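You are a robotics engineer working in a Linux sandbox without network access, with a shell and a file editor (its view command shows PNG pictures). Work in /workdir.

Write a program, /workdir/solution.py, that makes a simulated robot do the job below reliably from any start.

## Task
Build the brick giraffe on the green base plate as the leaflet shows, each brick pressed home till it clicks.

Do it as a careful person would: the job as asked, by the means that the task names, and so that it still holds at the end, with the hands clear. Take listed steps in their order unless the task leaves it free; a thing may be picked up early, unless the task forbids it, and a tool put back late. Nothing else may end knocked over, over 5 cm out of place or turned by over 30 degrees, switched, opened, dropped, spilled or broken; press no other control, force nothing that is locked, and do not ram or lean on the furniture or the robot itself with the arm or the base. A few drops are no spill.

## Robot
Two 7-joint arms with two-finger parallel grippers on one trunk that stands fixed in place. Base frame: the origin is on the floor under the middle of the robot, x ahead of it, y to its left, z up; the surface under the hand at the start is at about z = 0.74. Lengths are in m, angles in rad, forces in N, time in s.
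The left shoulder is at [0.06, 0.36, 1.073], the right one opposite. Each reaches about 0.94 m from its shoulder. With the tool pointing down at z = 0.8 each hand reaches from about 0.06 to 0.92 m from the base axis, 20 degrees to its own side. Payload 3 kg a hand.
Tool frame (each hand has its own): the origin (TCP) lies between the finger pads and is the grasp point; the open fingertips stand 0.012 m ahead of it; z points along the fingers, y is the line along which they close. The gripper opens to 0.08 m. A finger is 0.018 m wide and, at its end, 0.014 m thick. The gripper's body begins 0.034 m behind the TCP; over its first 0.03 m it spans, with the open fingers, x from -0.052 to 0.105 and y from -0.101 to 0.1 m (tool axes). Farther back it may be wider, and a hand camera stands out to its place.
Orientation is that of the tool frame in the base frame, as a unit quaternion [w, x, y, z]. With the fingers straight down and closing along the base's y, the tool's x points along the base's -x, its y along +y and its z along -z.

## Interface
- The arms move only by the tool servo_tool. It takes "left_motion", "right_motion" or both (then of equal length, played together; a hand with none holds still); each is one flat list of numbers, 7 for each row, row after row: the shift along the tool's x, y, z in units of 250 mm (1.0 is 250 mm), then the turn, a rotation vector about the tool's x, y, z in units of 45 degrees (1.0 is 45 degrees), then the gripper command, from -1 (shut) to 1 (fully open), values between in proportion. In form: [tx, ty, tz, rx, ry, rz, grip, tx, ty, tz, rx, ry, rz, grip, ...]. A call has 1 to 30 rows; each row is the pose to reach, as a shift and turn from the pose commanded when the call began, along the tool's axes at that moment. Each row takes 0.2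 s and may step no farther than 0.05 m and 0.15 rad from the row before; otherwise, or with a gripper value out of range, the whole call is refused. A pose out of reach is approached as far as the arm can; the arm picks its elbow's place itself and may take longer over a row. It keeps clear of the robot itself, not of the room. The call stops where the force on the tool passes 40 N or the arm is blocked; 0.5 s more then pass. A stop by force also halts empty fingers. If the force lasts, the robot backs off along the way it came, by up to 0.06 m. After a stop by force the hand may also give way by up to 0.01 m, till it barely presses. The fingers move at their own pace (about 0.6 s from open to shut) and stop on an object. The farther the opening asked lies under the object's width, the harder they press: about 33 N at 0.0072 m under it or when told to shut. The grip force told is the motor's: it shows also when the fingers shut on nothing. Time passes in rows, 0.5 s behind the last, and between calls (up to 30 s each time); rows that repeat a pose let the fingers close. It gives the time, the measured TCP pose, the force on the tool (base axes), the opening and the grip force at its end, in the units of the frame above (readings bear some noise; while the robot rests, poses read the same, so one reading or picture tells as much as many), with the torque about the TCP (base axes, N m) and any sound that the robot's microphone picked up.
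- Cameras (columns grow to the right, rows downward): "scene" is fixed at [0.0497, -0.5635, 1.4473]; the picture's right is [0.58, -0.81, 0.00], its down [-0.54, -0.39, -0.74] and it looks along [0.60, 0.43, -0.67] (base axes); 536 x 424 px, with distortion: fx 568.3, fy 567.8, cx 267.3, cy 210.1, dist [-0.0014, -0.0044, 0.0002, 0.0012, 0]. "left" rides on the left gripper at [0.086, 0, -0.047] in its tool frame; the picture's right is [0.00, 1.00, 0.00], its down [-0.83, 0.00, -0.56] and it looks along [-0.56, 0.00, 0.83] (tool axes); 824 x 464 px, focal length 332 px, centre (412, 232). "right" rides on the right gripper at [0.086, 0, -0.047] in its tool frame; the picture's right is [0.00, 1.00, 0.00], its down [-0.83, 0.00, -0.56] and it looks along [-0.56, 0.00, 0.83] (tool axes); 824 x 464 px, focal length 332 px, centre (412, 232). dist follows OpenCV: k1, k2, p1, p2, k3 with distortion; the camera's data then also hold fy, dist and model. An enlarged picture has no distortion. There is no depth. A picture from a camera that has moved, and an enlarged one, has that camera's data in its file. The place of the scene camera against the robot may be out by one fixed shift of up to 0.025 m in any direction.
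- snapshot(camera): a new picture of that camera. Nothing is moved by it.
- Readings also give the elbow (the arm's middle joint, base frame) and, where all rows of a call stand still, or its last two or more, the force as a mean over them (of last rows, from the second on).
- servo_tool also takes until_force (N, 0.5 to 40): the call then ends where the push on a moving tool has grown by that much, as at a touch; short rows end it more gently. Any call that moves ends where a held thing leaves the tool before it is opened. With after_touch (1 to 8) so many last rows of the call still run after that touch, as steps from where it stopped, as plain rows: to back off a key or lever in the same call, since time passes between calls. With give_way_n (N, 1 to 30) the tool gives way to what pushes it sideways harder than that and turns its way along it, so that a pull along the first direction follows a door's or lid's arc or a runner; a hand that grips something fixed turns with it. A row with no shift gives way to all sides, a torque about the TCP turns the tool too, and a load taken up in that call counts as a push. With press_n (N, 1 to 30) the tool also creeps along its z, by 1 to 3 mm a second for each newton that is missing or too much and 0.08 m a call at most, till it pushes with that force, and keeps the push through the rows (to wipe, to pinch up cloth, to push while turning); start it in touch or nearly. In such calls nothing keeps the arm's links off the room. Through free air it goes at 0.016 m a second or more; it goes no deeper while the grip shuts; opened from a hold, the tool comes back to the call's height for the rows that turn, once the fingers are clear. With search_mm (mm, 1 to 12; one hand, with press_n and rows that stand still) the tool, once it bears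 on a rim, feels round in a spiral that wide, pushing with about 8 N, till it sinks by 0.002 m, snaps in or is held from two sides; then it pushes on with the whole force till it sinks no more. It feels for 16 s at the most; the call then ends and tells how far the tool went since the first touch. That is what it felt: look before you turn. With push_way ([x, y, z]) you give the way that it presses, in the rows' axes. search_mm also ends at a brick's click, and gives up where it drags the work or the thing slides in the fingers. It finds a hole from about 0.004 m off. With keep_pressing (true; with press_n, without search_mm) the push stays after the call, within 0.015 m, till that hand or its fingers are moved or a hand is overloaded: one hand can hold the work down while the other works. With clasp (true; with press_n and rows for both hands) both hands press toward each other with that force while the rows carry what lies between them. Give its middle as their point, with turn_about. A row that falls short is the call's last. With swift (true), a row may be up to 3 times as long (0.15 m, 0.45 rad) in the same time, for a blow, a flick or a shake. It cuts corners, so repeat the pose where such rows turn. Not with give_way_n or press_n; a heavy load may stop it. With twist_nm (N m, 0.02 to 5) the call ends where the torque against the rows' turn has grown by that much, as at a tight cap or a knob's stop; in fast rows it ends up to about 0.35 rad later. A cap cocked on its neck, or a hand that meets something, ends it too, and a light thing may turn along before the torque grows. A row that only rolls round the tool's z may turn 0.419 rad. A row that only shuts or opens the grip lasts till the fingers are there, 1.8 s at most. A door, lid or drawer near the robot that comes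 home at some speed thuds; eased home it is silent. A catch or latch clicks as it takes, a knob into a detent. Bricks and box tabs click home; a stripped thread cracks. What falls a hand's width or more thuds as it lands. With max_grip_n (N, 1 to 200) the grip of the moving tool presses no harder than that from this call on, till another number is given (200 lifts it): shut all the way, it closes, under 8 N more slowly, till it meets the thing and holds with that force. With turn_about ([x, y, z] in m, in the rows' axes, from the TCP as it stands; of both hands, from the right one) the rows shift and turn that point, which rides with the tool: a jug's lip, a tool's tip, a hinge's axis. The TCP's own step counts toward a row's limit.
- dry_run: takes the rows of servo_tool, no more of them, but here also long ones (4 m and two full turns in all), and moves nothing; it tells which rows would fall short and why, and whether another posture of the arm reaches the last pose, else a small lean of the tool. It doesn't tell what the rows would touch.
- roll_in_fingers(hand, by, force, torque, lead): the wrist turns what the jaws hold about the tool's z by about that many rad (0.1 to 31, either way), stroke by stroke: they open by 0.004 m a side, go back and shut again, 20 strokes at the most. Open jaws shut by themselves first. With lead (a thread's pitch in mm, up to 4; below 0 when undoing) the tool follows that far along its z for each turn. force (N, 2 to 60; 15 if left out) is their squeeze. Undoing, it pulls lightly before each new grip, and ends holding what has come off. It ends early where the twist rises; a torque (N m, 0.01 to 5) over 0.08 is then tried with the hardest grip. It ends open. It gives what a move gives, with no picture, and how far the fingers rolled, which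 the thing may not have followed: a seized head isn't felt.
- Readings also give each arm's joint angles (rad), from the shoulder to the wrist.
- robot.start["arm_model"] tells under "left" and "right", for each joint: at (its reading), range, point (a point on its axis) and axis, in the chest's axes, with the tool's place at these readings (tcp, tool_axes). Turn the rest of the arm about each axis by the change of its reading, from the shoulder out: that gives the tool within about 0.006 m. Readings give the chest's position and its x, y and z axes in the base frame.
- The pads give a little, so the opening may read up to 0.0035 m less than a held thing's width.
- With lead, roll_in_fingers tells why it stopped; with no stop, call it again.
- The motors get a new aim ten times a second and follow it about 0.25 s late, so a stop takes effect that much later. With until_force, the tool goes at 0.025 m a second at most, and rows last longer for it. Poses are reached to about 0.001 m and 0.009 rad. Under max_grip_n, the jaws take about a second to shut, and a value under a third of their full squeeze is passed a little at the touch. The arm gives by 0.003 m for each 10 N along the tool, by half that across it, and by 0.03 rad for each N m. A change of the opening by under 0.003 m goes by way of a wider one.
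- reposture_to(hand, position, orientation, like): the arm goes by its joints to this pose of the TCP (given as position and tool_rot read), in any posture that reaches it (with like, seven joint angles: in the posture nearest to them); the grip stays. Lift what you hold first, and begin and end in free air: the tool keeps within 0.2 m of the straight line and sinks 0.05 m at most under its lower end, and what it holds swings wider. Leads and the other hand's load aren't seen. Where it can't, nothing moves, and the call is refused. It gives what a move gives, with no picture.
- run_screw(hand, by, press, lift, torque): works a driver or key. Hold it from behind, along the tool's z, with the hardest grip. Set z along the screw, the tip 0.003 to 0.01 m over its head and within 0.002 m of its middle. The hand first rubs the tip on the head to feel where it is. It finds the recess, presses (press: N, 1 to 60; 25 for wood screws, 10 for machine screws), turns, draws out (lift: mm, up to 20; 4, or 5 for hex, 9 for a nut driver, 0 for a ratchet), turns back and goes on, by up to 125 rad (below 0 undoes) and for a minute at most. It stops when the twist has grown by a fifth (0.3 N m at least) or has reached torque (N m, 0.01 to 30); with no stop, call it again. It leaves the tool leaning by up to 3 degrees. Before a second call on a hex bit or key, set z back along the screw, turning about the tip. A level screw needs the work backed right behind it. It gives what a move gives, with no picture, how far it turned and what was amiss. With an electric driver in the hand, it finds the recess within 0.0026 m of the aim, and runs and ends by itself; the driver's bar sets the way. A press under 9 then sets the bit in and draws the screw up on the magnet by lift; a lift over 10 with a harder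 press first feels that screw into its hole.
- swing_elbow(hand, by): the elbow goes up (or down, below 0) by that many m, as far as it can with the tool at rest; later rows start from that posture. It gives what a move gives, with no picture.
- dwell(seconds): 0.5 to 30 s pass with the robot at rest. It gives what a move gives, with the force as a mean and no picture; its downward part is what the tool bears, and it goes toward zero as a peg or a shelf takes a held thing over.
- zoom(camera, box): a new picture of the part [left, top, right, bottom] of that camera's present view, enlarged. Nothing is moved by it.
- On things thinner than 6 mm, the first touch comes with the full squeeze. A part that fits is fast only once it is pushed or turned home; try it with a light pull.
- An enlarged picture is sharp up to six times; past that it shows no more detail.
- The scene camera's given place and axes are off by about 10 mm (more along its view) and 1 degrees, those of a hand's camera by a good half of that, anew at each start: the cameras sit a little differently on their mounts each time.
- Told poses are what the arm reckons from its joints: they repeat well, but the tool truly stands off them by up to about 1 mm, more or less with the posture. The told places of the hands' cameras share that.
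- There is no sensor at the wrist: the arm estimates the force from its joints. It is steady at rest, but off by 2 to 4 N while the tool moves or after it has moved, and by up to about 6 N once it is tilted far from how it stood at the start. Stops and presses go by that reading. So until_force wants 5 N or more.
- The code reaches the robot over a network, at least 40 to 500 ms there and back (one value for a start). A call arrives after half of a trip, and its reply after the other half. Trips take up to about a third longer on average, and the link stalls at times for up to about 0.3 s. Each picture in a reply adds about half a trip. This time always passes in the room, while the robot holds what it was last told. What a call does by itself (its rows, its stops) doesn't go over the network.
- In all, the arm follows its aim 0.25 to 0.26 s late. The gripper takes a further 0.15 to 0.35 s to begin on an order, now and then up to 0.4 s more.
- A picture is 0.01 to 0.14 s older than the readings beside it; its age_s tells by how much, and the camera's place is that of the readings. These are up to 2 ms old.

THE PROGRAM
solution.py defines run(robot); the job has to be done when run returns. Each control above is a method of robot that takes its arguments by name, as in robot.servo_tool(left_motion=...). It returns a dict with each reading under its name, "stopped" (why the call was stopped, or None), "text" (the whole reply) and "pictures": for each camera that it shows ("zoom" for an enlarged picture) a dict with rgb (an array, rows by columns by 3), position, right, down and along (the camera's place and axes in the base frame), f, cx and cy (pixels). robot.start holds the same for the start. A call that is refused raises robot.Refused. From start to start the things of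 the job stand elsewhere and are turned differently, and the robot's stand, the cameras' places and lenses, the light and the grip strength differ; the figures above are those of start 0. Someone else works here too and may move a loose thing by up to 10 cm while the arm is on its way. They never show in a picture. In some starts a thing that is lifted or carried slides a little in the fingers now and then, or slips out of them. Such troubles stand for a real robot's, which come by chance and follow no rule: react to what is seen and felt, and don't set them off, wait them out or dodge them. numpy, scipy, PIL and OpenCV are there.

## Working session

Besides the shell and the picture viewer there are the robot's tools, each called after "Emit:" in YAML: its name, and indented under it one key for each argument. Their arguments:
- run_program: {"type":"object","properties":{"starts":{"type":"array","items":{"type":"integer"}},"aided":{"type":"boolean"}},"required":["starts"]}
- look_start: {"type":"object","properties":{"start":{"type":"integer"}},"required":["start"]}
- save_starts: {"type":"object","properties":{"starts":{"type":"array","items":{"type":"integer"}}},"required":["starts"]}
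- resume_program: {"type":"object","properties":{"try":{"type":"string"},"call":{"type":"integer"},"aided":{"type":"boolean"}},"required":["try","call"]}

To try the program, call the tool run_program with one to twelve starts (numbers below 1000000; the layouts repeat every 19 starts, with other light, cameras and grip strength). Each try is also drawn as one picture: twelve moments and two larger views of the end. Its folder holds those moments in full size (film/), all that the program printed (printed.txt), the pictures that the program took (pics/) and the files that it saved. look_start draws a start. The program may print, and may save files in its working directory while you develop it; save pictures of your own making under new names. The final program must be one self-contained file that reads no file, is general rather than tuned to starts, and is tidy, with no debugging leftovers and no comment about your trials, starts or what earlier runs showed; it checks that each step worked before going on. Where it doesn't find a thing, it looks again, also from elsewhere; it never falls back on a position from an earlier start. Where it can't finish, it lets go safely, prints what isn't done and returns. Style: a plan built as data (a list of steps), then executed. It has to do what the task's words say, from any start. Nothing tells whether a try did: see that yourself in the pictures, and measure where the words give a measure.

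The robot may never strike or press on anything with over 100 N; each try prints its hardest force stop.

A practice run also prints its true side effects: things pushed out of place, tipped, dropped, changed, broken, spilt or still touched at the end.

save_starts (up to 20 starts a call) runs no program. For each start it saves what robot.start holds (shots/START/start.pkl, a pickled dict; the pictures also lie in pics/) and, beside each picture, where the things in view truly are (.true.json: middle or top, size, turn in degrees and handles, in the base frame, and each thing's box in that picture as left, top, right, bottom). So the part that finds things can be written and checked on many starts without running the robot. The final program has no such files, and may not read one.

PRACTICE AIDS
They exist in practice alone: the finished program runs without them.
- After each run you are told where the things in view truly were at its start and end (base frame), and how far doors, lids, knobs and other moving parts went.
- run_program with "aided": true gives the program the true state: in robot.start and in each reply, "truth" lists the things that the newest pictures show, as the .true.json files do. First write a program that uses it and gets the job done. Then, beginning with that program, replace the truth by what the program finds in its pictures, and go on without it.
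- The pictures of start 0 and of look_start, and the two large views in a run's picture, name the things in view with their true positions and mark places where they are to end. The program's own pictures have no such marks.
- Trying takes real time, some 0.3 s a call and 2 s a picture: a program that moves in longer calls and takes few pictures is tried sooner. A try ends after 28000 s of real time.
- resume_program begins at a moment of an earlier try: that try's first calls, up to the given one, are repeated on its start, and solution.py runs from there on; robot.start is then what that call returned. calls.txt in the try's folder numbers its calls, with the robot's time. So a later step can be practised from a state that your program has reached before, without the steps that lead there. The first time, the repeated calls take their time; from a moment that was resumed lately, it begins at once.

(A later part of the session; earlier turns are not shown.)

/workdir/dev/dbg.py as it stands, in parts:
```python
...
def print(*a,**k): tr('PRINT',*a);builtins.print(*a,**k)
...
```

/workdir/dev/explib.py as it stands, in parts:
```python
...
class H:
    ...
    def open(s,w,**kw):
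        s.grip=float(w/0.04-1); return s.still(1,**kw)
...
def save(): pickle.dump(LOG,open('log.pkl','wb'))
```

Emit:
run_program:
  starts: [128,129,130,131,132,133,134,135,136,137,138,139]

```text
start 128: the program ran to its end; ended at 732 s after 296 calls; force stops 0; side effects: none; picture: runs/031_start128/film.png
truly, at the start (base frame, m): green base plate middle [0.527, -0.071, 0.754], turned -92.0 degrees; black two-by-two brick middle [0.74, -0.12, 0.761], turned 70.0 degrees; black two-by-two brick middle [0.657, -0.422, 0.761], turned -89.0 degrees; light green two-by-two brick middle [0.706, -0.413, 0.761], turned -70.0 degrees; yellow two-by-two brick middle [0.694, -0.261, 0.761], turned -134.0 degrees; yellow two-by-two brick middle [0.604, -0.275, 0.761], turned -161.0 degrees; yellow two-by-two brick middle [0.688, 0.029, 0.761], turned 92.0 degrees; yellow two-by-two brick middle [0.6, -0.41, 0.761], turned -174.0 degrees; yellow two-by-six brick middle [0.52, 0.388, 0.752], turned -164.0 degrees; yellow two-by-two sloped brick middle [0.517, 0.172, 0.761], turned -155.0 degrees; brown two-by-two brick middle [0.75, 0.434, 0.752], turned 50.0 degrees; yellow two-by-two brick middle [0.735, 0.248, 0.761], turned 33.0 degrees; yellow two-by-two sloped brick middle [0.618, 0.438, 0.752], turned 113.0 degrees; brown two-by-two brick middle [0.643, -0.331, 0.761], turned -62.0 degrees; yellow two-by-two brick middle [0.691, 0.108, 0.761], turned 127.0 degrees; brown two-by-two brick middle [0.611, 0.124, 0.761], turned -138.0 degrees
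truly, at the end (base frame, m): green base plate middle [0.527, -0.067, 0.754], turned -92.0 degrees; black two-by-two brick middle [0.525, -0.115, 0.767], turned 88.0 degrees; black two-by-two brick middle [0.527, -0.051, 0.767], turned -92.0 degrees; light green two-by-two brick middle [0.561, -0.004, 0.767], turned -92.0 degrees; yellow two-by-two brick middle [0.525, -0.115, 0.805], turned -92.0 degrees; yellow two-by-two brick middle [0.525, -0.115, 0.786], turned 178.0 degrees; yellow two-by-two brick middle [0.527, -0.051, 0.786], turned 88.0 degrees; yellow two-by-two brick middle [0.527, -0.051, 0.805], turned 178.0 degrees; yellow two-by-six brick middle [0.526, -0.083, 0.825], turned 88.0 degrees; yellow two-by-two sloped brick middle [0.524, -0.115, 0.844], turned -92.0 degrees; brown two-by-two brick middle [0.527, -0.051, 0.902], turned 88.0 degrees; yellow two-by-two brick middle [0.527, -0.051, 0.921], turned -2.0 degrees; yellow two-by-two sloped brick middle [0.526, -0.083, 0.863], turned -92.0 degrees; brown two-by-two brick middle [0.526, -0.083, 0.844], turned -2.0 degrees; yellow two-by-two brick middle [0.527, -0.051, 0.844], turned 88.0 degrees; brown two-by-two brick middle [0.527, -0.051, 0.863], turned 178.0 degrees
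20 of 20 bricks are built in

start 129: the program ran to its end; ended at 701 s after 282 calls; force stops 0; side effects: none; picture: runs/031_start129/film.png
truly, at the start (base frame, m): green base plate middle [0.453, 0.001, 0.754], turned -169.0 degrees; black two-by-two brick middle [0.368, 0.108, 0.761], turned -91.0 degrees; black two-by-two brick middle [0.378, -0.354, 0.761], turned 87.0 degrees; light green two-by-two brick middle [0.352, -0.302, 0.761], turned -159.0 degrees; yellow two-by-two brick middle [0.546, -0.239, 0.761], turned 107.0 degrees; yellow two-by-two brick middle [0.445, -0.115, 0.761], turned 105.0 degrees; yellow two-by-two brick middle [0.308, 0.081, 0.761], turned -56.0 degrees; yellow two-by-two brick middle [0.433, -0.295, 0.761], turned -44.0 degrees; yellow two-by-six brick middle [0.377, 0.314, 0.761], turned 169.0 degrees; yellow two-by-two sloped brick middle [0.463, 0.412, 0.752], turned -26.0 degrees; brown two-by-two brick middle [0.331, -0.089, 0.761], turned 164.0 degrees; yellow two-by-two brick middle [0.382, 0.449, 0.752], turned -107.0 degrees; yellow two-by-two sloped brick middle [0.324, 0.157, 0.761], turned 69.0 degrees; brown two-by-two brick middle [0.509, -0.144, 0.761], turned 104.0 degrees; yellow two-by-two brick middle [0.476, 0.111, 0.761], turned 103.0 degrees; brown two-by-two brick middle [0.411, 0.248, 0.761], turned -22.0 degrees
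truly, at the end (base frame, m): green base plate middle [0.451, 0.002, 0.754], turned -171.0 degrees; black two-by-two brick middle [0.499, 0.01, 0.767], turned -81.0 degrees; black two-by-two brick middle [0.436, 0.0, 0.767], turned 99.0 degrees; light green two-by-two brick middle [0.383, 0.024, 0.767], turned -81.0 degrees; yellow two-by-two brick middle [0.436, 0.0, 0.844], turned 99.0 degrees; yellow two-by-two brick middle [0.499, 0.01, 0.786], turned 99.0 degrees; yellow two-by-two brick middle [0.436, 0.0, 0.805], turned -81.0 degrees; yellow two-by-two brick middle [0.436, 0.0, 0.921], turned 9.0 degrees; yellow two-by-six brick middle [0.467, 0.005, 0.825], turned -171.0 degrees; yellow two-by-two sloped brick middle [0.467, 0.005, 0.863], turned 9.0 degrees; brown two-by-two brick middle [0.467, 0.005, 0.844], turned -81.0 degrees; yellow two-by-two brick middle [0.436, 0.0, 0.882], turned -171.0 degrees; yellow two-by-two sloped brick middle [0.499, 0.01, 0.844], turned 9.0 degrees; brown two-by-two brick middle [0.436, 0.0, 0.863], turned 99.0 degrees; yellow two-by-two brick middle [0.436, 0.0, 0.786], turned 99.0 degrees; brown two-by-two brick middle [0.436, 0.0, 0.902], turned 9.0 degrees
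20 of 20 bricks are built in

start 130: the program ran to its end; ended at 665 s after 302 calls; force stops 0; side effects: none; picture: runs/031_start130/film.png
truly, at the start (base frame, m): green base plate middle [0.569, 0.134, 0.754], turned 3.0 degrees; black two-by-two brick middle [0.483, 0.024, 0.761], turned 175.0 degrees; black two-by-two brick middle [0.715, -0.238, 0.761], turned 62.0 degrees; light green two-by-two brick middle [0.485, -0.155, 0.761], turned 31.0 degrees; yellow two-by-two brick middle [0.669, -0.037, 0.761], turned 60.0 degrees; yellow two-by-two brick middle [0.564, -0.039, 0.761], turned 141.0 degrees; yellow two-by-two brick middle [0.623, 0.51, 0.752], turned -175.0 degrees; yellow two-by-two brick middle [0.452, -0.036, 0.761], turned -1.0 degrees; yellow two-by-six brick middle [0.529, 0.368, 0.761], turned -89.0 degrees; yellow two-by-two sloped brick middle [0.718, 0.212, 0.761], turned 4.0 degrees; brown two-by-two brick middle [0.717, 0.495, 0.752], turned -116.0 degrees; yellow two-by-two brick middle [0.607, 0.349, 0.761], turned 97.0 degrees; yellow two-by-two sloped brick middle [0.634, 0.421, 0.761], turned 113.0 degrees; brown two-by-two brick middle [0.691, -0.154, 0.761], turned 88.0 degrees; yellow two-by-two brick middle [0.693, 0.049, 0.761], turned -168.0 degrees; brown two-by-two brick middle [0.471, 0.275, 0.761], turned 95.0 degrees
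truly, at the end (base frame, m): green base plate middle [0.571, 0.135, 0.754], turned 3.0 degrees; black two-by-two brick middle [0.524, 0.132, 0.767], turned -177.0 degrees; black two-by-two brick middle [0.587, 0.135, 0.767], turned 93.0 degrees; light green two-by-two brick middle [0.637, 0.106, 0.767], turned 3.0 degrees; yellow two-by-two brick middle [0.587, 0.135, 0.806], turned 93.0 degrees; yellow two-by-two brick middle [0.587, 0.135, 0.786], turned -177.0 degrees; yellow two-by-two brick middle [0.587, 0.135, 0.921], turned -177.0 degrees; yellow two-by-two brick middle [0.524, 0.132, 0.806], turned 3.0 degrees; yellow two-by-six brick middle [0.555, 0.133, 0.825], turned -177.0 degrees; yellow two-by-two sloped brick middle [0.555, 0.133, 0.863], turned -177.0 degrees; brown two-by-two brick middle [0.587, 0.135, 0.902], turned -87.0 degrees; yellow two-by-two brick middle [0.587, 0.135, 0.844], turned 93.0 degrees; yellow two-by-two sloped brick middle [0.524, 0.132, 0.844], turned -177.0 degrees; brown two-by-two brick middle [0.555, 0.133, 0.844], turned 93.0 degrees; yellow two-by-two brick middle [0.524, 0.132, 0.786], turned -177.0 degrees; brown two-by-two brick middle [0.587, 0.135, 0.863], turned 93.0 degrees
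  trouble: the brick slipped out of the fingers
20 of 20 bricks are built in

start 131: the program ran to its end; ended at 871 s after 367 calls; force stops 1, the hardest at 40 N; side effects: none; picture: runs/031_start131/film.png
truly, at the start (base frame, m): green base plate middle [0.457, -0.098, 0.754], turned 91.0 degrees; black two-by-two brick middle [0.583, -0.048, 0.761], turned 21.0 degrees; black two-by-two brick middle [0.393, -0.395, 0.761], turned 166.0 degrees; light green two-by-two brick middle [0.293, -0.411, 0.752], turned -27.0 degrees; yellow two-by-two brick middle [0.592, -0.388, 0.761], turned 179.0 degrees; yellow two-by-two brick middle [0.563, -0.327, 0.761], turned 153.0 degrees; yellow two-by-two brick middle [0.343, -0.007, 0.761], turned -146.0 degrees; yellow two-by-two brick middle [0.512, -0.43, 0.761], turned -151.0 degrees; yellow two-by-six brick middle [0.505, 0.066, 0.761], turned 173.0 degrees; yellow two-by-two sloped brick middle [0.341, 0.051, 0.761], turned -97.0 degrees; yellow two-by-two brick middle [0.594, 0.017, 0.761], turned 160.0 degrees; yellow two-by-two sloped brick middle [0.482, 0.183, 0.761], turned -155.0 degrees; brown two-by-two brick middle [0.344, -0.149, 0.761], turned 177.0 degrees; yellow two-by-two brick middle [0.427, 0.153, 0.761], turned -43.0 degrees; brown two-by-two brick middle [0.548, -0.111, 0.761], turned 147.0 degrees; yellow two-by-two brick middle [0.397, 0.351, 0.752], turned -45.0 degrees
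truly, at the end (base frame, m): green base plate middle [0.457, -0.099, 0.754], turned 91.0 degrees; black two-by-two brick middle [0.456, -0.051, 0.767], turned 1.0 degrees; black two-by-two brick middle [0.457, -0.115, 0.767], turned -179.0 degrees; light green two-by-two brick middle [0.426, -0.163, 0.767], turned 1.0 degrees; yellow two-by-two brick middle [0.456, -0.115, 0.921], turned -179.0 degrees; yellow two-by-two brick middle [0.457, -0.115, 0.805], turned -179.0 degrees; yellow two-by-two brick middle [0.457, -0.115, 0.786], turned -179.0 degrees; yellow two-by-two brick middle [0.457, -0.115, 0.882], turned -179.0 degrees; yellow two-by-six brick middle [0.456, -0.083, 0.825], turned 91.0 degrees; yellow two-by-two sloped brick middle [0.456, -0.083, 0.863], turned 91.0 degrees; brown two-by-two brick middle [0.457, -0.115, 0.902], turned -89.0 degrees; yellow two-by-two brick middle [0.456, -0.051, 0.786], turned -179.0 degrees; yellow two-by-two sloped brick middle [0.456, -0.051, 0.844], turned 91.0 degrees; brown two-by-two brick middle [0.456, -0.083, 0.844], turned 91.0 degrees; yellow two-by-two brick middle [0.457, -0.115, 0.844], turned 1.0 degrees; brown two-by-two brick middle [0.457, -0.115, 0.863], turned 91.0 degrees
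  trouble: the brick slipped out of the fingers
  trouble: the brick slipped out of the fingers
  trouble: the brick slipped out of the fingers
20 of 20 bricks are built in

start 132: the program ran to its end; ended at 827 s after 363 calls; force stops 0; side effects: none; picture: runs/031_start132/film.png
truly, at the start (base frame, m): green base plate middle [0.691, -0.144, 0.754], turned -177.0 degrees; black two-by-two brick middle [0.531, 0.022, 0.761], turned -147.0 degrees; black two-by-two brick middle [0.489, -0.199, 0.761], turned -170.0 degrees; light green two-by-two brick middle [0.729, -0.443, 0.761], turned 154.0 degrees; yellow two-by-two brick middle [0.559, -0.461, 0.761], turned 3.0 degrees; yellow two-by-two brick middle [0.609, -0.313, 0.761], turned -15.0 degrees; yellow two-by-two brick middle [0.671, 0.048, 0.761], turned 59.0 degrees; yellow two-by-two brick middle [0.617, -0.053, 0.761], turned -164.0 degrees; yellow two-by-six brick middle [0.561, 0.392, 0.752], turned -169.0 degrees; yellow two-by-two sloped brick middle [0.576, 0.261, 0.761], turned 100.0 degrees; brown two-by-two brick middle [0.693, 0.205, 0.761], turned 76.0 degrees; yellow two-by-two brick middle [0.66, 0.27, 0.761], turned 81.0 degrees; yellow two-by-two sloped brick middle [0.591, 0.141, 0.761], turned 28.0 degrees; brown two-by-two brick middle [0.519, -0.14, 0.761], turned 83.0 degrees; yellow two-by-two brick middle [0.58, 0.333, 0.752], turned 145.0 degrees; brown two-by-two brick middle [0.714, 0.12, 0.761], turned 55.0 degrees
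truly, at the end (base frame, m): green base plate middle [0.694, -0.143, 0.754], turned -176.0 degrees; black two-by-two brick middle [0.646, -0.147, 0.767], turned -176.0 degrees; black two-by-two brick middle [0.71, -0.142, 0.767], turned -176.0 degrees; light green two-by-two brick middle [0.76, -0.171, 0.767], turned 94.0 degrees; yellow two-by-two brick middle [0.71, -0.142, 0.805], turned 4.0 degrees; yellow two-by-two brick middle [0.71, -0.142, 0.786], turned 4.0 degrees; yellow two-by-two brick middle [0.646, -0.147, 0.805], turned 94.0 degrees; yellow two-by-two brick middle [0.646, -0.147, 0.786], turned -176.0 degrees; yellow two-by-six brick middle [0.678, -0.144, 0.825], turned 4.0 degrees; yellow two-by-two sloped brick middle [0.678, -0.144, 0.863], turned -176.0 degrees; brown two-by-two brick middle [0.71, -0.142, 0.902], turned -176.0 degrees; yellow two-by-two brick middle [0.71, -0.142, 0.882], turned -176.0 degrees; yellow two-by-two sloped brick middle [0.646, -0.146, 0.844], turned -176.0 degrees; brown two-by-two brick middle [0.678, -0.144, 0.844], turned 94.0 degrees; yellow two-by-two brick middle [0.709, -0.142, 0.921], turned -86.0 degrees; brown two-by-two brick middle [0.71, -0.142, 0.863], turned -176.0 degrees
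20 of 20 bricks are built in

start 133: the program ran to its end; ended at 701 s after 326 calls; force stops 0; side effects: none; picture: runs/031_start133/film.png
truly, at the start (base frame, m): green base plate middle [0.619, -0.155, 0.754], turned -80.0 degrees; black two-by-two brick middle [0.748, -0.081, 0.761], turned 17.0 degrees; black two-by-two brick middle [0.702, -0.459, 0.761], turned -33.0 degrees; light green two-by-two brick middle [0.728, -0.321, 0.761], turned -17.0 degrees; yellow two-by-two brick middle [0.519, -0.151, 0.761], turned 43.0 degrees; yellow two-by-two brick middle [0.601, -0.415, 0.761], turned 135.0 degrees; yellow two-by-two brick middle [0.55, 0.368, 0.752], turned -97.0 degrees; yellow two-by-two brick middle [0.719, -0.003, 0.761], turned 69.0 degrees; yellow two-by-six brick middle [0.551, 0.236, 0.761], turned 148.0 degrees; yellow two-by-two sloped brick middle [0.439, 0.099, 0.752], turned -14.0 degrees; brown two-by-two brick middle [0.658, 0.226, 0.761], turned 74.0 degrees; yellow two-by-two brick middle [0.76, -0.194, 0.761], turned 172.0 degrees; yellow two-by-two sloped brick middle [0.584, 0.005, 0.761], turned 84.0 degrees; brown two-by-two brick middle [0.712, -0.172, 0.761], turned -9.0 degrees; yellow two-by-two brick middle [0.73, 0.139, 0.761], turned 169.0 degrees; brown two-by-two brick middle [0.638, 0.174, 0.761], turned -68.0 degrees
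truly, at the end (base frame, m): green base plate middle [0.621, -0.157, 0.754], turned -80.0 degrees; black two-by-two brick middle [0.63, -0.205, 0.767], turned 10.0 degrees; black two-by-two brick middle [0.618, -0.142, 0.767], turned 10.0 degrees; light green two-by-two brick middle [0.641, -0.089, 0.767], turned 10.0 degrees; yellow two-by-two brick middle [0.618, -0.142, 0.786], turned 10.0 degrees; yellow two-by-two brick middle [0.629, -0.205, 0.806], turned 100.0 degrees; yellow two-by-two brick middle [0.618, -0.141, 0.921], turned -170.0 degrees; yellow two-by-two brick middle [0.618, -0.142, 0.805], turned 100.0 degrees; yellow two-by-six brick middle [0.624, -0.173, 0.825], turned 100.0 degrees; yellow two-by-two sloped brick middle [0.624, -0.173, 0.863], turned -80.0 degrees; brown two-by-two brick middle [0.618, -0.141, 0.863], turned 10.0 degrees; yellow two-by-two brick middle [0.629, -0.205, 0.786], turned -170.0 degrees; yellow two-by-two sloped brick middle [0.629, -0.205, 0.844], turned -80.0 degrees; brown two-by-two brick middle [0.618, -0.141, 0.901], turned -80.0 degrees; yellow two-by-two brick middle [0.618, -0.142, 0.844], turned -170.0 degrees; brown two-by-two brick middle [0.624, -0.173, 0.844], turned -80.0 degrees
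20 of 20 bricks are built in

start 134: the program ran to its end; ended at 618 s after 292 calls; force stops 0; side effects: none; picture: runs/031_start134/film.png
truly, at the start (base frame, m): green base plate middle [0.504, -0.147, 0.754], turned 176.0 degrees; black two-by-two brick middle [0.706, -0.339, 0.761], turned 84.0 degrees; black two-by-two brick middle [0.5, -0.459, 0.761], turned -165.0 degrees; light green two-by-two brick middle [0.642, -0.102, 0.761], turned -139.0 degrees; yellow two-by-two brick middle [0.69, -0.174, 0.761], turned 87.0 degrees; yellow two-by-two brick middle [0.576, -0.425, 0.761], turned 155.0 degrees; yellow two-by-two brick middle [0.766, 0.153, 0.752], turned -44.0 degrees; yellow two-by-two brick middle [0.522, -0.301, 0.761], turned 82.0 degrees; yellow two-by-six brick middle [0.551, 0.065, 0.761], turned -120.0 degrees; yellow two-by-two sloped brick middle [0.541, 0.249, 0.761], turned -167.0 degrees; brown two-by-two brick middle [0.503, 0.377, 0.752], turned -95.0 degrees; yellow two-by-two brick middle [0.613, 0.175, 0.761], turned -16.0 degrees; yellow two-by-two sloped brick middle [0.471, 0.002, 0.761], turned 131.0 degrees; brown two-by-two brick middle [0.491, -0.41, 0.761], turned -91.0 degrees; yellow two-by-two brick middle [0.438, 0.368, 0.752], turned -120.0 degrees; brown two-by-two brick middle [0.7, 0.346, 0.752], turned -31.0 degrees
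truly, at the end (base frame, m): green base plate middle [0.505, -0.141, 0.754], turned 176.0 degrees; black two-by-two brick middle [0.457, -0.138, 0.767], turned 86.0 degrees; black two-by-two brick middle [0.521, -0.143, 0.767], turned 176.0 degrees; light green two-by-two brick middle [0.567, -0.178, 0.767], turned 176.0 degrees; yellow two-by-two brick middle [0.521, -0.143, 0.786], turned 86.0 degrees; yellow two-by-two brick middle [0.521, -0.143, 0.805], turned 176.0 degrees; yellow two-by-two brick middle [0.521, -0.143, 0.921], turned -94.0 degrees; yellow two-by-two brick middle [0.457, -0.138, 0.805], turned 86.0 degrees; yellow two-by-six brick middle [0.489, -0.14, 0.825], turned 176.0 degrees; yellow two-by-two sloped brick middle [0.489, -0.14, 0.863], turned 176.0 degrees; brown two-by-two brick middle [0.521, -0.143, 0.863], turned 176.0 degrees; yellow two-by-two brick middle [0.521, -0.143, 0.844], turned -4.0 degrees; yellow two-by-two sloped brick middle [0.457, -0.138, 0.844], turned 176.0 degrees; brown two-by-two brick middle [0.489, -0.14, 0.844], turned -94.0 degrees; yellow two-by-two brick middle [0.521, -0.143, 0.882], turned 176.0 degrees; brown two-by-two brick middle [0.521, -0.143, 0.901], turned -94.0 degrees
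20 of 20 bricks are built in

start 135: the program ran to its end; ended at 789 s after 348 calls; force stops 0; side effects: none; picture: runs/031_start135/film.png
truly, at the start (base frame, m): green base plate middle [0.607, -0.148, 0.754], turned 91.0 degrees; black two-by-two brick middle [0.557, -0.271, 0.761], turned 128.0 degrees; black two-by-two brick middle [0.729, -0.476, 0.761], turned 48.0 degrees; light green two-by-two brick middle [0.572, -0.338, 0.761], turned -163.0 degrees; yellow two-by-two brick middle [0.495, -0.44, 0.761], turned -33.0 degrees; yellow two-by-two brick middle [0.593, -0.487, 0.761], turned -175.0 degrees; yellow two-by-two brick middle [0.553, 0.155, 0.761], turned -155.0 degrees; yellow two-by-two brick middle [0.72, -0.258, 0.761], turned -70.0 degrees; yellow two-by-six brick middle [0.505, 0.309, 0.752], turned 52.0 degrees; yellow two-by-two sloped brick middle [0.648, 0.159, 0.761], turned -13.0 degrees; brown two-by-two brick middle [0.493, -0.244, 0.761], turned -56.0 degrees; yellow two-by-two brick middle [0.493, -0.075, 0.761], turned -40.0 degrees; yellow two-by-two sloped brick middle [0.722, -0.032, 0.761], turned -42.0 degrees; brown two-by-two brick middle [0.722, -0.331, 0.761], turned 133.0 degrees; yellow two-by-two brick middle [0.723, 0.226, 0.761], turned -77.0 degrees; brown two-by-two brick middle [0.643, 0.013, 0.761], turned -61.0 degrees
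truly, at the end (base frame, m): green base plate middle [0.605, -0.147, 0.754], turned 92.0 degrees; black two-by-two brick middle [0.606, -0.195, 0.767], turned 92.0 degrees; black two-by-two brick middle [0.604, -0.131, 0.767], turned 92.0 degrees; light green two-by-two brick middle [0.635, -0.082, 0.767], turned -178.0 degrees; yellow two-by-two brick middle [0.604, -0.131, 0.805], turned 2.0 degrees; yellow two-by-two brick middle [0.606, -0.195, 0.806], turned -178.0 degrees; yellow two-by-two brick middle [0.604, -0.131, 0.844], turned -178.0 degrees; yellow two-by-two brick middle [0.606, -0.195, 0.786], turned -88.0 degrees; yellow two-by-six brick middle [0.605, -0.163, 0.825], turned 92.0 degrees; yellow two-by-two sloped brick middle [0.605, -0.163, 0.863], turned -88.0 degrees; brown two-by-two brick middle [0.604, -0.131, 0.863], turned -88.0 degrees; yellow two-by-two brick middle [0.604, -0.131, 0.786], turned 2.0 degrees; yellow two-by-two sloped brick middle [0.606, -0.195, 0.844], turned -88.0 degrees; brown two-by-two brick middle [0.605, -0.163, 0.844], turned -178.0 degrees; yellow two-by-two brick middle [0.603, -0.131, 0.921], turned -88.0 degrees; brown two-by-two brick middle [0.603, -0.131, 0.902], turned -88.0 degrees
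  trouble: the brick slipped out of the fingers
  trouble: the brick slipped out of the fingers
20 of 20 bricks are built in

start 136: the program ran to its end; ended at 717 s after 298 calls; force stops 0; side effects: none; picture: runs/031_start136/film.png
truly, at the start (base frame, m): green base plate middle [0.611, -0.053, 0.754], turned -130.0 degrees; black two-by-two brick middle [0.646, -0.214, 0.761], turned 7.0 degrees; black two-by-two brick middle [0.642, -0.365, 0.761], turned -144.0 degrees; light green two-by-two brick middle [0.602, -0.265, 0.761], turned -114.0 degrees; yellow two-by-two brick middle [0.577, -0.339, 0.761], turned -117.0 degrees; yellow two-by-two brick middle [0.78, -0.417, 0.761], turned 170.0 degrees; yellow two-by-two brick middle [0.579, 0.099, 0.761], turned 167.0 degrees; yellow two-by-two brick middle [0.703, -0.324, 0.761], turned -109.0 degrees; yellow two-by-six brick middle [0.811, 0.362, 0.752], turned -132.0 degrees; yellow two-by-two sloped brick middle [0.589, 0.369, 0.752], turned -18.0 degrees; brown two-by-two brick middle [0.689, 0.183, 0.761], turned 93.0 degrees; yellow two-by-two brick middle [0.695, 0.359, 0.752], turned 58.0 degrees; yellow two-by-two sloped brick middle [0.604, 0.233, 0.761], turned -77.0 degrees; brown two-by-two brick middle [0.491, -0.206, 0.752], turned -150.0 degrees; yellow two-by-two brick middle [0.755, 0.095, 0.761], turned -178.0 degrees; brown two-by-two brick middle [0.757, 0.144, 0.761], turned 79.0 degrees
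truly, at the end (base frame, m): green base plate middle [0.613, -0.051, 0.754], turned -132.0 degrees; black two-by-two brick middle [0.581, -0.087, 0.767], turned 48.0 degrees; black two-by-two brick middle [0.624, -0.039, 0.767], turned -132.0 degrees; light green two-by-two brick middle [0.679, -0.024, 0.767], turned -132.0 degrees; yellow two-by-two brick middle [0.581, -0.087, 0.786], turned -132.0 degrees; yellow two-by-two brick middle [0.623, -0.039, 0.921], turned 138.0 degrees; yellow two-by-two brick middle [0.581, -0.087, 0.805], turned 138.0 degrees; yellow two-by-two brick middle [0.624, -0.039, 0.786], turned -132.0 degrees; yellow two-by-six brick middle [0.602, -0.063, 0.825], turned -132.0 degrees; yellow two-by-two sloped brick middle [0.602, -0.062, 0.863], turned -132.0 degrees; brown two-by-two brick middle [0.602, -0.063, 0.844], turned 48.0 degrees; yellow two-by-two brick middle [0.623, -0.039, 0.844], turned 48.0 degrees; yellow two-by-two sloped brick middle [0.581, -0.086, 0.844], turned -132.0 degrees; brown two-by-two brick middle [0.623, -0.039, 0.901], turned -42.0 degrees; yellow two-by-two brick middle [0.624, -0.039, 0.805], turned 138.0 degrees; brown two-by-two brick middle [0.623, -0.039, 0.863], turned 48.0 degrees
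20 of 20 bricks are built in

start 137: the program ran to its end; ended at 667 s after 290 calls; force stops 0; side effects: none; picture: runs/031_start137/film.png
truly, at the start (base frame, m): green base plate middle [0.482, 0.045, 0.754], turned -151.0 degrees; black two-by-two brick middle [0.632, 0.157, 0.761], turned -43.0 degrees; black two-by-two brick middle [0.423, -0.17, 0.761], turned -143.0 degrees; light green two-by-two brick middle [0.611, 0.02, 0.761], turned -75.0 degrees; yellow two-by-two brick middle [0.393, -0.294, 0.761], turned -134.0 degrees; yellow two-by-two brick middle [0.634, -0.17, 0.761], turned -77.0 degrees; yellow two-by-two brick middle [0.432, 0.182, 0.761], turned 8.0 degrees; yellow two-by-two brick middle [0.463, -0.294, 0.761], turned -171.0 degrees; yellow two-by-six brick middle [0.509, 0.411, 0.761], turned -170.0 degrees; yellow two-by-two sloped brick middle [0.471, 0.297, 0.761], turned -142.0 degrees; brown two-by-two brick middle [0.549, 0.169, 0.761], turned -36.0 degrees; yellow two-by-two brick middle [0.566, 0.308, 0.761], turned -82.0 degrees; yellow two-by-two sloped brick middle [0.61, 0.493, 0.752], turned 54.0 degrees; brown two-by-two brick middle [0.599, -0.28, 0.761], turned -34.0 degrees; yellow two-by-two brick middle [0.501, 0.518, 0.752], turned 122.0 degrees; brown two-by-two brick middle [0.658, 0.423, 0.761], turned -117.0 degrees
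truly, at the end (base frame, m): green base plate middle [0.481, 0.046, 0.754], turned -151.0 degrees; black two-by-two brick middle [0.467, 0.038, 0.767], turned -61.0 degrees; black two-by-two brick middle [0.523, 0.069, 0.767], turned -151.0 degrees; light green two-by-two brick middle [0.409, 0.043, 0.767], turned -61.0 degrees; yellow two-by-two brick middle [0.467, 0.038, 0.921], turned -152.0 degrees; yellow two-by-two brick middle [0.467, 0.038, 0.844], turned -61.0 degrees; yellow two-by-two brick middle [0.523, 0.069, 0.786], turned 29.0 degrees; yellow two-by-two brick middle [0.467, 0.038, 0.882], turned -152.0 degrees; yellow two-by-six brick middle [0.495, 0.053, 0.825], turned 28.0 degrees; yellow two-by-two sloped brick middle [0.495, 0.053, 0.863], turned 28.0 degrees; brown two-by-two brick middle [0.495, 0.053, 0.844], turned -62.0 degrees; yellow two-by-two brick middle [0.467, 0.038, 0.786], turned -62.0 degrees; yellow two-by-two sloped brick middle [0.523, 0.069, 0.844], turned 29.0 degrees; brown two-by-two brick middle [0.467, 0.038, 0.902], turned -62.0 degrees; yellow two-by-two brick middle [0.523, 0.069, 0.806], turned 118.0 degrees; brown two-by-two brick middle [0.467, 0.038, 0.863], turned -151.0 degrees
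20 of 20 bricks are built in

start 138: the program ran to its end; ended at 1050 s after 397 calls; force stops 0; side effects: none; picture: runs/031_start138/film.png
truly, at the start (base frame, m): green base plate middle [0.708, -0.137, 0.754], turned 91.0 degrees; black two-by-two brick middle [0.734, -0.349, 0.761], turned -66.0 degrees; black two-by-two brick middle [0.829, -0.118, 0.761], turned 21.0 degrees; light green two-by-two brick middle [0.801, -0.307, 0.761], turned -43.0 degrees; yellow two-by-two brick middle [0.59, -0.421, 0.761], turned 103.0 degrees; yellow two-by-two brick middle [0.808, -0.198, 0.761], turned 84.0 degrees; yellow two-by-two brick middle [0.819, 0.044, 0.761], turned 35.0 degrees; yellow two-by-two brick middle [0.84, -0.043, 0.761], turned -11.0 degrees; yellow two-by-six brick middle [0.692, 0.15, 0.761], turned 84.0 degrees; yellow two-by-two sloped brick middle [0.739, 0.361, 0.752], turned -85.0 degrees; brown two-by-two brick middle [0.605, -0.096, 0.761], turned -26.0 degrees; yellow two-by-two brick middle [0.855, 0.208, 0.761], turned 169.0 degrees; yellow two-by-two sloped brick middle [0.815, 0.391, 0.752], turned 7.0 degrees; brown two-by-two brick middle [0.766, -0.462, 0.761], turned -71.0 degrees; yellow two-by-two brick middle [0.678, 0.237, 0.761], turned 98.0 degrees; brown two-by-two brick middle [0.788, 0.14, 0.761], turned -5.0 degrees
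truly, at the end (base frame, m): green base plate middle [0.715, -0.137, 0.754], turned 91.0 degrees; black two-by-two brick middle [0.716, -0.185, 0.767], turned -89.0 degrees; black two-by-two brick middle [0.715, -0.121, 0.767], turned 1.0 degrees; light green two-by-two brick middle [0.746, -0.073, 0.767], turned 1.0 degrees; yellow two-by-two brick middle [0.715, -0.121, 0.786], turned 91.0 degrees; yellow two-by-two brick middle [0.716, -0.185, 0.786], turned 91.0 degrees; yellow two-by-two brick middle [0.715, -0.121, 0.805], turned 1.0 degrees; yellow two-by-two brick middle [0.716, -0.185, 0.806], turned -89.0 degrees; yellow two-by-six brick middle [0.716, -0.153, 0.825], turned 91.0 degrees; yellow two-by-two sloped brick middle [0.716, -0.185, 0.844], turned -89.0 degrees; brown two-by-two brick middle [0.715, -0.153, 0.844], turned 91.0 degrees; yellow two-by-two brick middle [0.715, -0.121, 0.844], turned -179.0 degrees; yellow two-by-two sloped brick middle [0.715, -0.153, 0.863], turned -89.0 degrees; brown two-by-two brick middle [0.715, -0.121, 0.863], turned -89.0 degrees; yellow two-by-two brick middle [0.715, -0.121, 0.882], turned 91.0 degrees; brown two-by-two brick middle [0.714, -0.121, 0.902], turned 1.0 degrees
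20 of 20 bricks are built in

start 139: the program ran to its end; ended at 623 s after 305 calls; force stops 0; side effects: none; picture: runs/031_start139/film.png
truly, at the start (base frame, m): green base plate middle [0.485, -0.111, 0.754], turned 5.0 degrees; black two-by-two brick middle [0.638, -0.201, 0.761], turned 149.0 degrees; light green two-by-two brick middle [0.627, -0.143, 0.761], turned 168.0 degrees; yellow two-by-two brick middle [0.555, -0.399, 0.761], turned -50.0 degrees; yellow two-by-two brick middle [0.615, -0.064, 0.761], turned 131.0 degrees; yellow two-by-two brick middle [0.429, 0.308, 0.761], turned 98.0 degrees; yellow two-by-two brick middle [0.52, -0.335, 0.761], turned -84.0 degrees; yellow two-by-six brick middle [0.641, 0.049, 0.761], turned -72.0 degrees; yellow two-by-two sloped brick middle [0.458, 0.423, 0.752], turned 10.0 degrees; brown two-by-two brick middle [0.467, 0.107, 0.761], turned 3.0 degrees; yellow two-by-two brick middle [0.476, 0.203, 0.761], turned -47.0 degrees; yellow two-by-two sloped brick middle [0.643, 0.312, 0.761], turned 31.0 degrees; brown two-by-two brick middle [0.456, -0.347, 0.761], turned 63.0 degrees; yellow two-by-two brick middle [0.627, 0.251, 0.761], turned 160.0 degrees; brown two-by-two brick middle [0.653, 0.184, 0.761], turned 4.0 degrees; yellow two-by-two brick middle [0.538, 0.227, 0.761], turned 150.0 degrees
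truly, at the end (base frame, m): green base plate middle [0.48, -0.107, 0.754], turned 5.0 degrees; black two-by-two brick middle [0.527, -0.103, 0.767], turned -175.0 degrees; black two-by-two brick middle [0.464, -0.108, 0.767], turned -85.0 degrees; light green two-by-two brick middle [0.413, -0.081, 0.767], turned -175.0 degrees; yellow two-by-two brick middle [0.527, -0.102, 0.806], turned -85.0 degrees; yellow two-by-two brick middle [0.527, -0.102, 0.786], turned 95.0 degrees; yellow two-by-two brick middle [0.464, -0.108, 0.786], turned -85.0 degrees; yellow two-by-six brick middle [0.496, -0.105, 0.825], turned -175.0 degrees; yellow two-by-two sloped brick middle [0.496, -0.105, 0.863], turned 5.0 degrees; brown two-by-two brick middle [0.496, -0.105, 0.844], turned 5.0 degrees; yellow two-by-two brick middle [0.464, -0.108, 0.844], turned -85.0 degrees; yellow two-by-two sloped brick middle [0.527, -0.102, 0.844], turned 5.0 degrees; brown two-by-two brick middle [0.464, -0.108, 0.901], turned 95.0 degrees; brown two-by-two brick middle [0.464, -0.108, 0.863], turned 5.0 degrees; yellow two-by-two brick middle [0.464, -0.108, 0.805], turned 95.0 degrees; yellow two-by-three brick middle [0.456, -0.109, 0.94], turned -175.0 degrees
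20 of 20 bricks are built in
```

```bash
cd /workdir; ls runs/031_start128 runs/031_start128/film; ls start0 start0/pics; python -c "
from PIL import Image
print(Image.open('runs/031_start128/film.png').size)"; for s in $(seq 128 139); do echo $s; cat runs/031_start$s/printed.txt; grep -c -i click runs/031_start$s/calls.txt; done
```

```text
runs/031_start128:
calls.txt
film
film.png
pics
printed.txt
solution.py

runs/031_start128/film:
00_0s.png
01_32s.png
02_63s.png
03_99s.png
04_142s.png
05_180s.png
06_229s.png
07_285s.png
08_356s.png
09_497s.png
10_616s.png
11_732s.png
start0:
pics

start0/pics:
000_left.json
000_left.png
000_right.json
000_right.png
000_scene.json
000_scene.png
(1280, 1000)
128
20 of 20 bricks are built in
0
129
20 of 20 bricks are built in
0
130
  trouble: the brick slipped out of the fingers
20 of 20 bricks are built in
0
131
  trouble: the brick slipped out of the fingers
  trouble: the brick slipped out of the fingers
  trouble: the brick slipped out of the fingers
20 of 20 bricks are built in
0
132
20 of 20 bricks are built in
0
133
20 of 20 bricks are built in
0
134
20 of 20 bricks are built in
0
135
  trouble: the brick slipped out of the fingers
  trouble: the brick slipped out of the fingers
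20 of 20 bricks are built in
0
136
20 of 20 bricks are built in
0
137
20 of 20 bricks are built in
0
138
20 of 20 bricks are built in
0
139
20 of 20 bricks are built in
0
```

View /workdir/runs/031_start138/film.png

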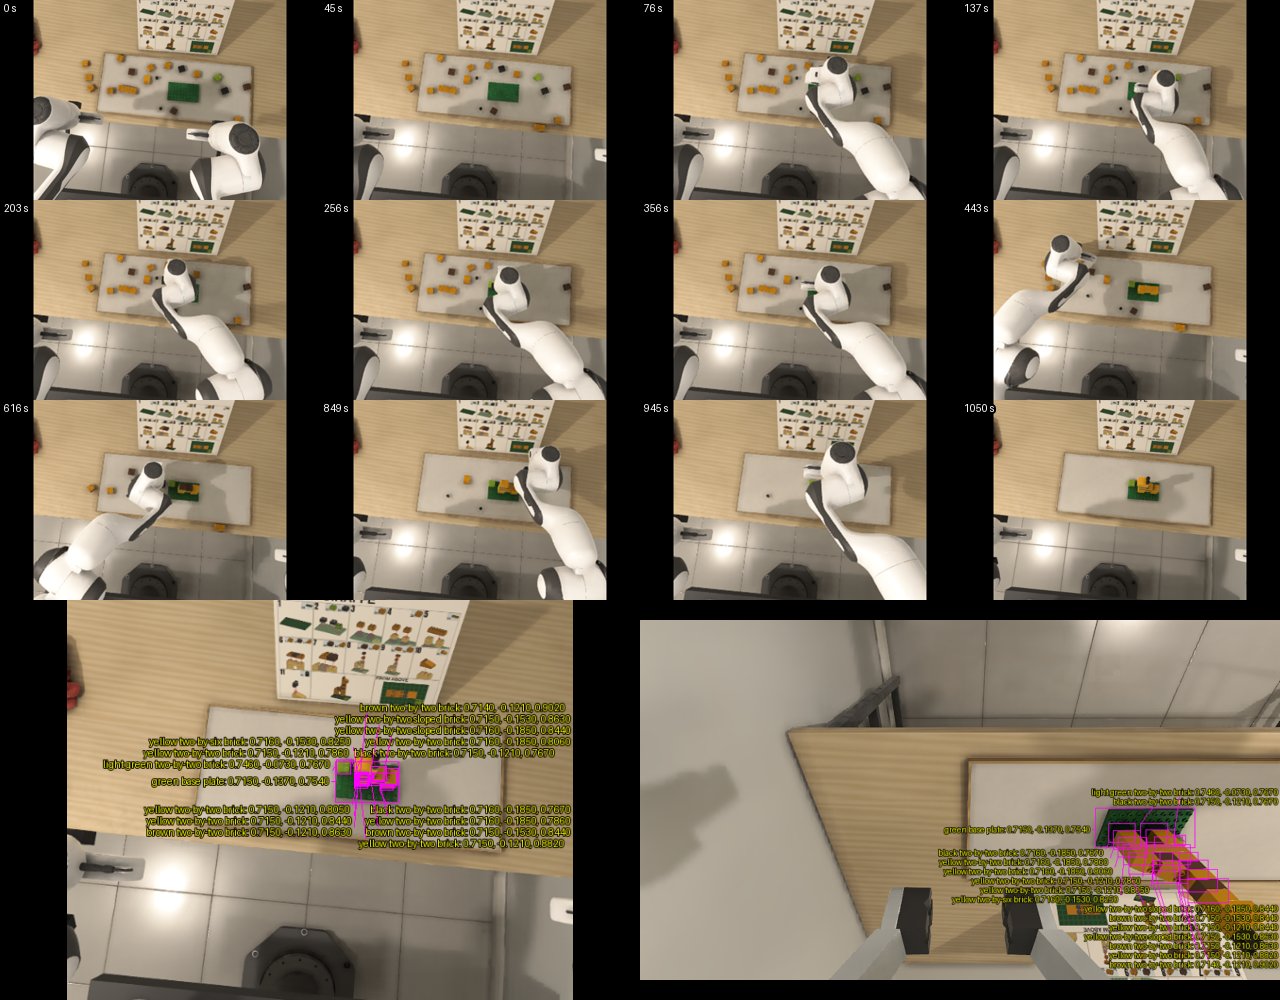

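```bash
cd /workdir; for s in 128 131 138; do ls runs/031_start$s/pics | grep png | tail -6 | tr '\n' ' '; echo; tail -8 runs/031_start$s/calls.txt | cut -c1-160; done; python -c "
from PIL import Image
import glob
print(Image.open(sorted(glob.glob('runs/031_start128/film/*'))[-1]).size)"; sed -n '/^PLAN/,/^]/p' solution.py; tail -45 solution.py
```

```text
308_zoom.png 312_zoom.png 320_zoom.png 325_zoom.png 332_zoom.png 336_zoom.png 
289 715.3 s servo_tool
290 715.7 s zoom
291 719.8 s servo_tool
292 721.0 s servo_tool
293 723.1 s servo_tool
294 725.7 s servo_tool
295 728.0 s servo_tool
296 731.5 s servo_tool
381_zoom.png 385_zoom.png 393_zoom.png 397_zoom.png 404_zoom.png 408_zoom.png 
360 854.7 s servo_tool
361 854.7 s zoom
362 858.3 s servo_tool
363 859.3 s servo_tool
364 861.1 s servo_tool
365 863.3 s servo_tool
366 865.5 s servo_tool
367 870.9 s servo_tool
413_zoom.png 421_zoom.png 430_zoom.png 434_zoom.png 439_right.png 442_zoom.png 
390 1033.0 s servo_tool
391 1033.5 s zoom
392 1037.7 s servo_tool
393 1039.0 s servo_tool
394 1041.2 s servo_tool
395 1043.8 s servo_tool
396 1046.4 s servo_tool
397 1049.9 s servo_tool
(640, 400)
PLAN = [
    Step(2, "black", "2x2", 1.5, 2.5, 0),
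    Step(2, "black", "2x2", 5.5, 2.5, 0),
    Step(2, "light green", "2x2", 8.5, 0.5, 0),
    Step(3, "yellow", "2x2", 1.5, 2.5, 1),
    Step(3, "yellow", "2x2", 5.5, 2.5, 1),
    Step(4, "yellow", "2x2", 1.5, 2.5, 2),
    Step(4, "yellow", "2x2", 5.5, 2.5, 2),
    Step(5, "yellow", "2x6", 3.5, 2.5, 3),
    Step(6, "yellow", "2x2", 5.5, 2.5, 4),
    Step(6, "brown", "2x2", 3.5, 2.5, 4),
    Step(6, "yellow", "2x2 slope", 1.5, 2.5, 4, 180),
    Step(7, "brown", "2x2", 5.5, 2.5, 5),
    Step(7, "yellow", "2x2 slope", 3.5, 2.5, 5, 180),
    Step(8, "yellow", "2x2", 5.5, 2.5, 6),
    Step(8, "brown", "2x2", 5.5, 2.5, 7),
    Step(9, "yellow", "2x2", 5.5, 2.5, 8),
    Step(9, "yellow", "2x3", 6, 2.5, 9, 0, -0.008),
    Step(10, "yellow", "2x3 slope", 6, 2.5, 10),
    Step(11, "black", "horn", 5, 2, 11),
    Step(11, "black", "horn", 5, 3, 11),
]
            if (load := self.load) and load.gripped:
                grip = load.grip._replace(pose=inverse(load.hold))
                for spot in islice(free_spots(self.scene, load.hand, load.brick, grip, True), 1):
                    with contextlib.suppress(Trouble):
                        self.lay_down(spot)
        if self.load:
            self.release()

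    def recover(self):
        self.free_hands()
        self.survey()

    def withdraw(self):
        if self.scene:
            self.free_hands()
            for hand in self.hands:
                self.park(hand)


def persist(action, recovery=None):
    """Tries the action till it works, with the recovery between tries; tells whether it did."""
    for attempt in range(TRIES):
        try:
            if attempt and recovery:
                recovery()
            action()
            return True
        except Trouble as trouble:
            print(f"  trouble: {trouble}")
    return False


def run(robot):
    builder = Builder(robot)
    if persist(builder.prepare):
        for index in range(len(PLAN)):
            if not persist(functools.partial(builder.carry_out, index), builder.recover):
                break
    persist(builder.withdraw)
    done = builder.scene.built if builder.scene else 0
    if done and builder.loose_joints() > 0:
        print(f"perhaps not done: {builder.loose_joints()} of the joints were not heard to click home")
    for step in PLAN[done:]:
        print(f"not done: leaflet step {step.number}, {step.colour} {step.kind}")
    print(f"{done} of {len(PLAN)} bricks are built in")
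```

```bash
cd /workdir; cat > dev/chk31.py <<'E'
import glob, numpy as np, cv2
from PIL import Image
tiles=[]
for s in range(128,140):
    d=f'runs/031_start{s}'
    f=sorted(glob.glob(d+'/film/*'))[-1]
    im=np.array(Image.open(f).convert('RGB'))
    hsv=cv2.cvtColor(im,cv2.COLOR_RGB2HSV)
    g=((hsv[...,0]>50)&(hsv[...,0]<90)&(hsv[...,1]>90)&(hsv[...,2]>25)).astype(np.uint8)
    g=cv2.morphologyEx(g,cv2.MORPH_CLOSE,np.ones((9,9),np.uint8))
    n,l,st,c=cv2.connectedComponentsWithStats(g)
    k=1+np.argmax(st[1:,4]); cx,cy=c[k].astype(int)
    p=np.pad(im,((100,100),(100,100),(0,0)))
    a=cv2.resize(p[cy+100-75:cy+100+35,cx+100-55:cx+100+55],(300,300),interpolation=cv2.INTER_CUBIC)
    z=sorted(glob.glob(d+'/pics/*zoom.png'))[-1]
    b=cv2.resize(np.array(Image.open(z).convert('RGB')),(300,300),interpolation=cv2.INTER_AREA)
    t=np.hstack([a,b]); t=(255*(t/255.)**0.75).astype(np.uint8)
    cv2.putText(t,str(s),(4,20),0,0.7,(255,0,0),2)
    tiles.append(t)
Image.fromarray(np.vstack([np.hstack(tiles[i:i+3]) for i in range(0,12,3)])).save('dev/m31.png')
E
python dev/chk31.py
```

```text
(no output)
```

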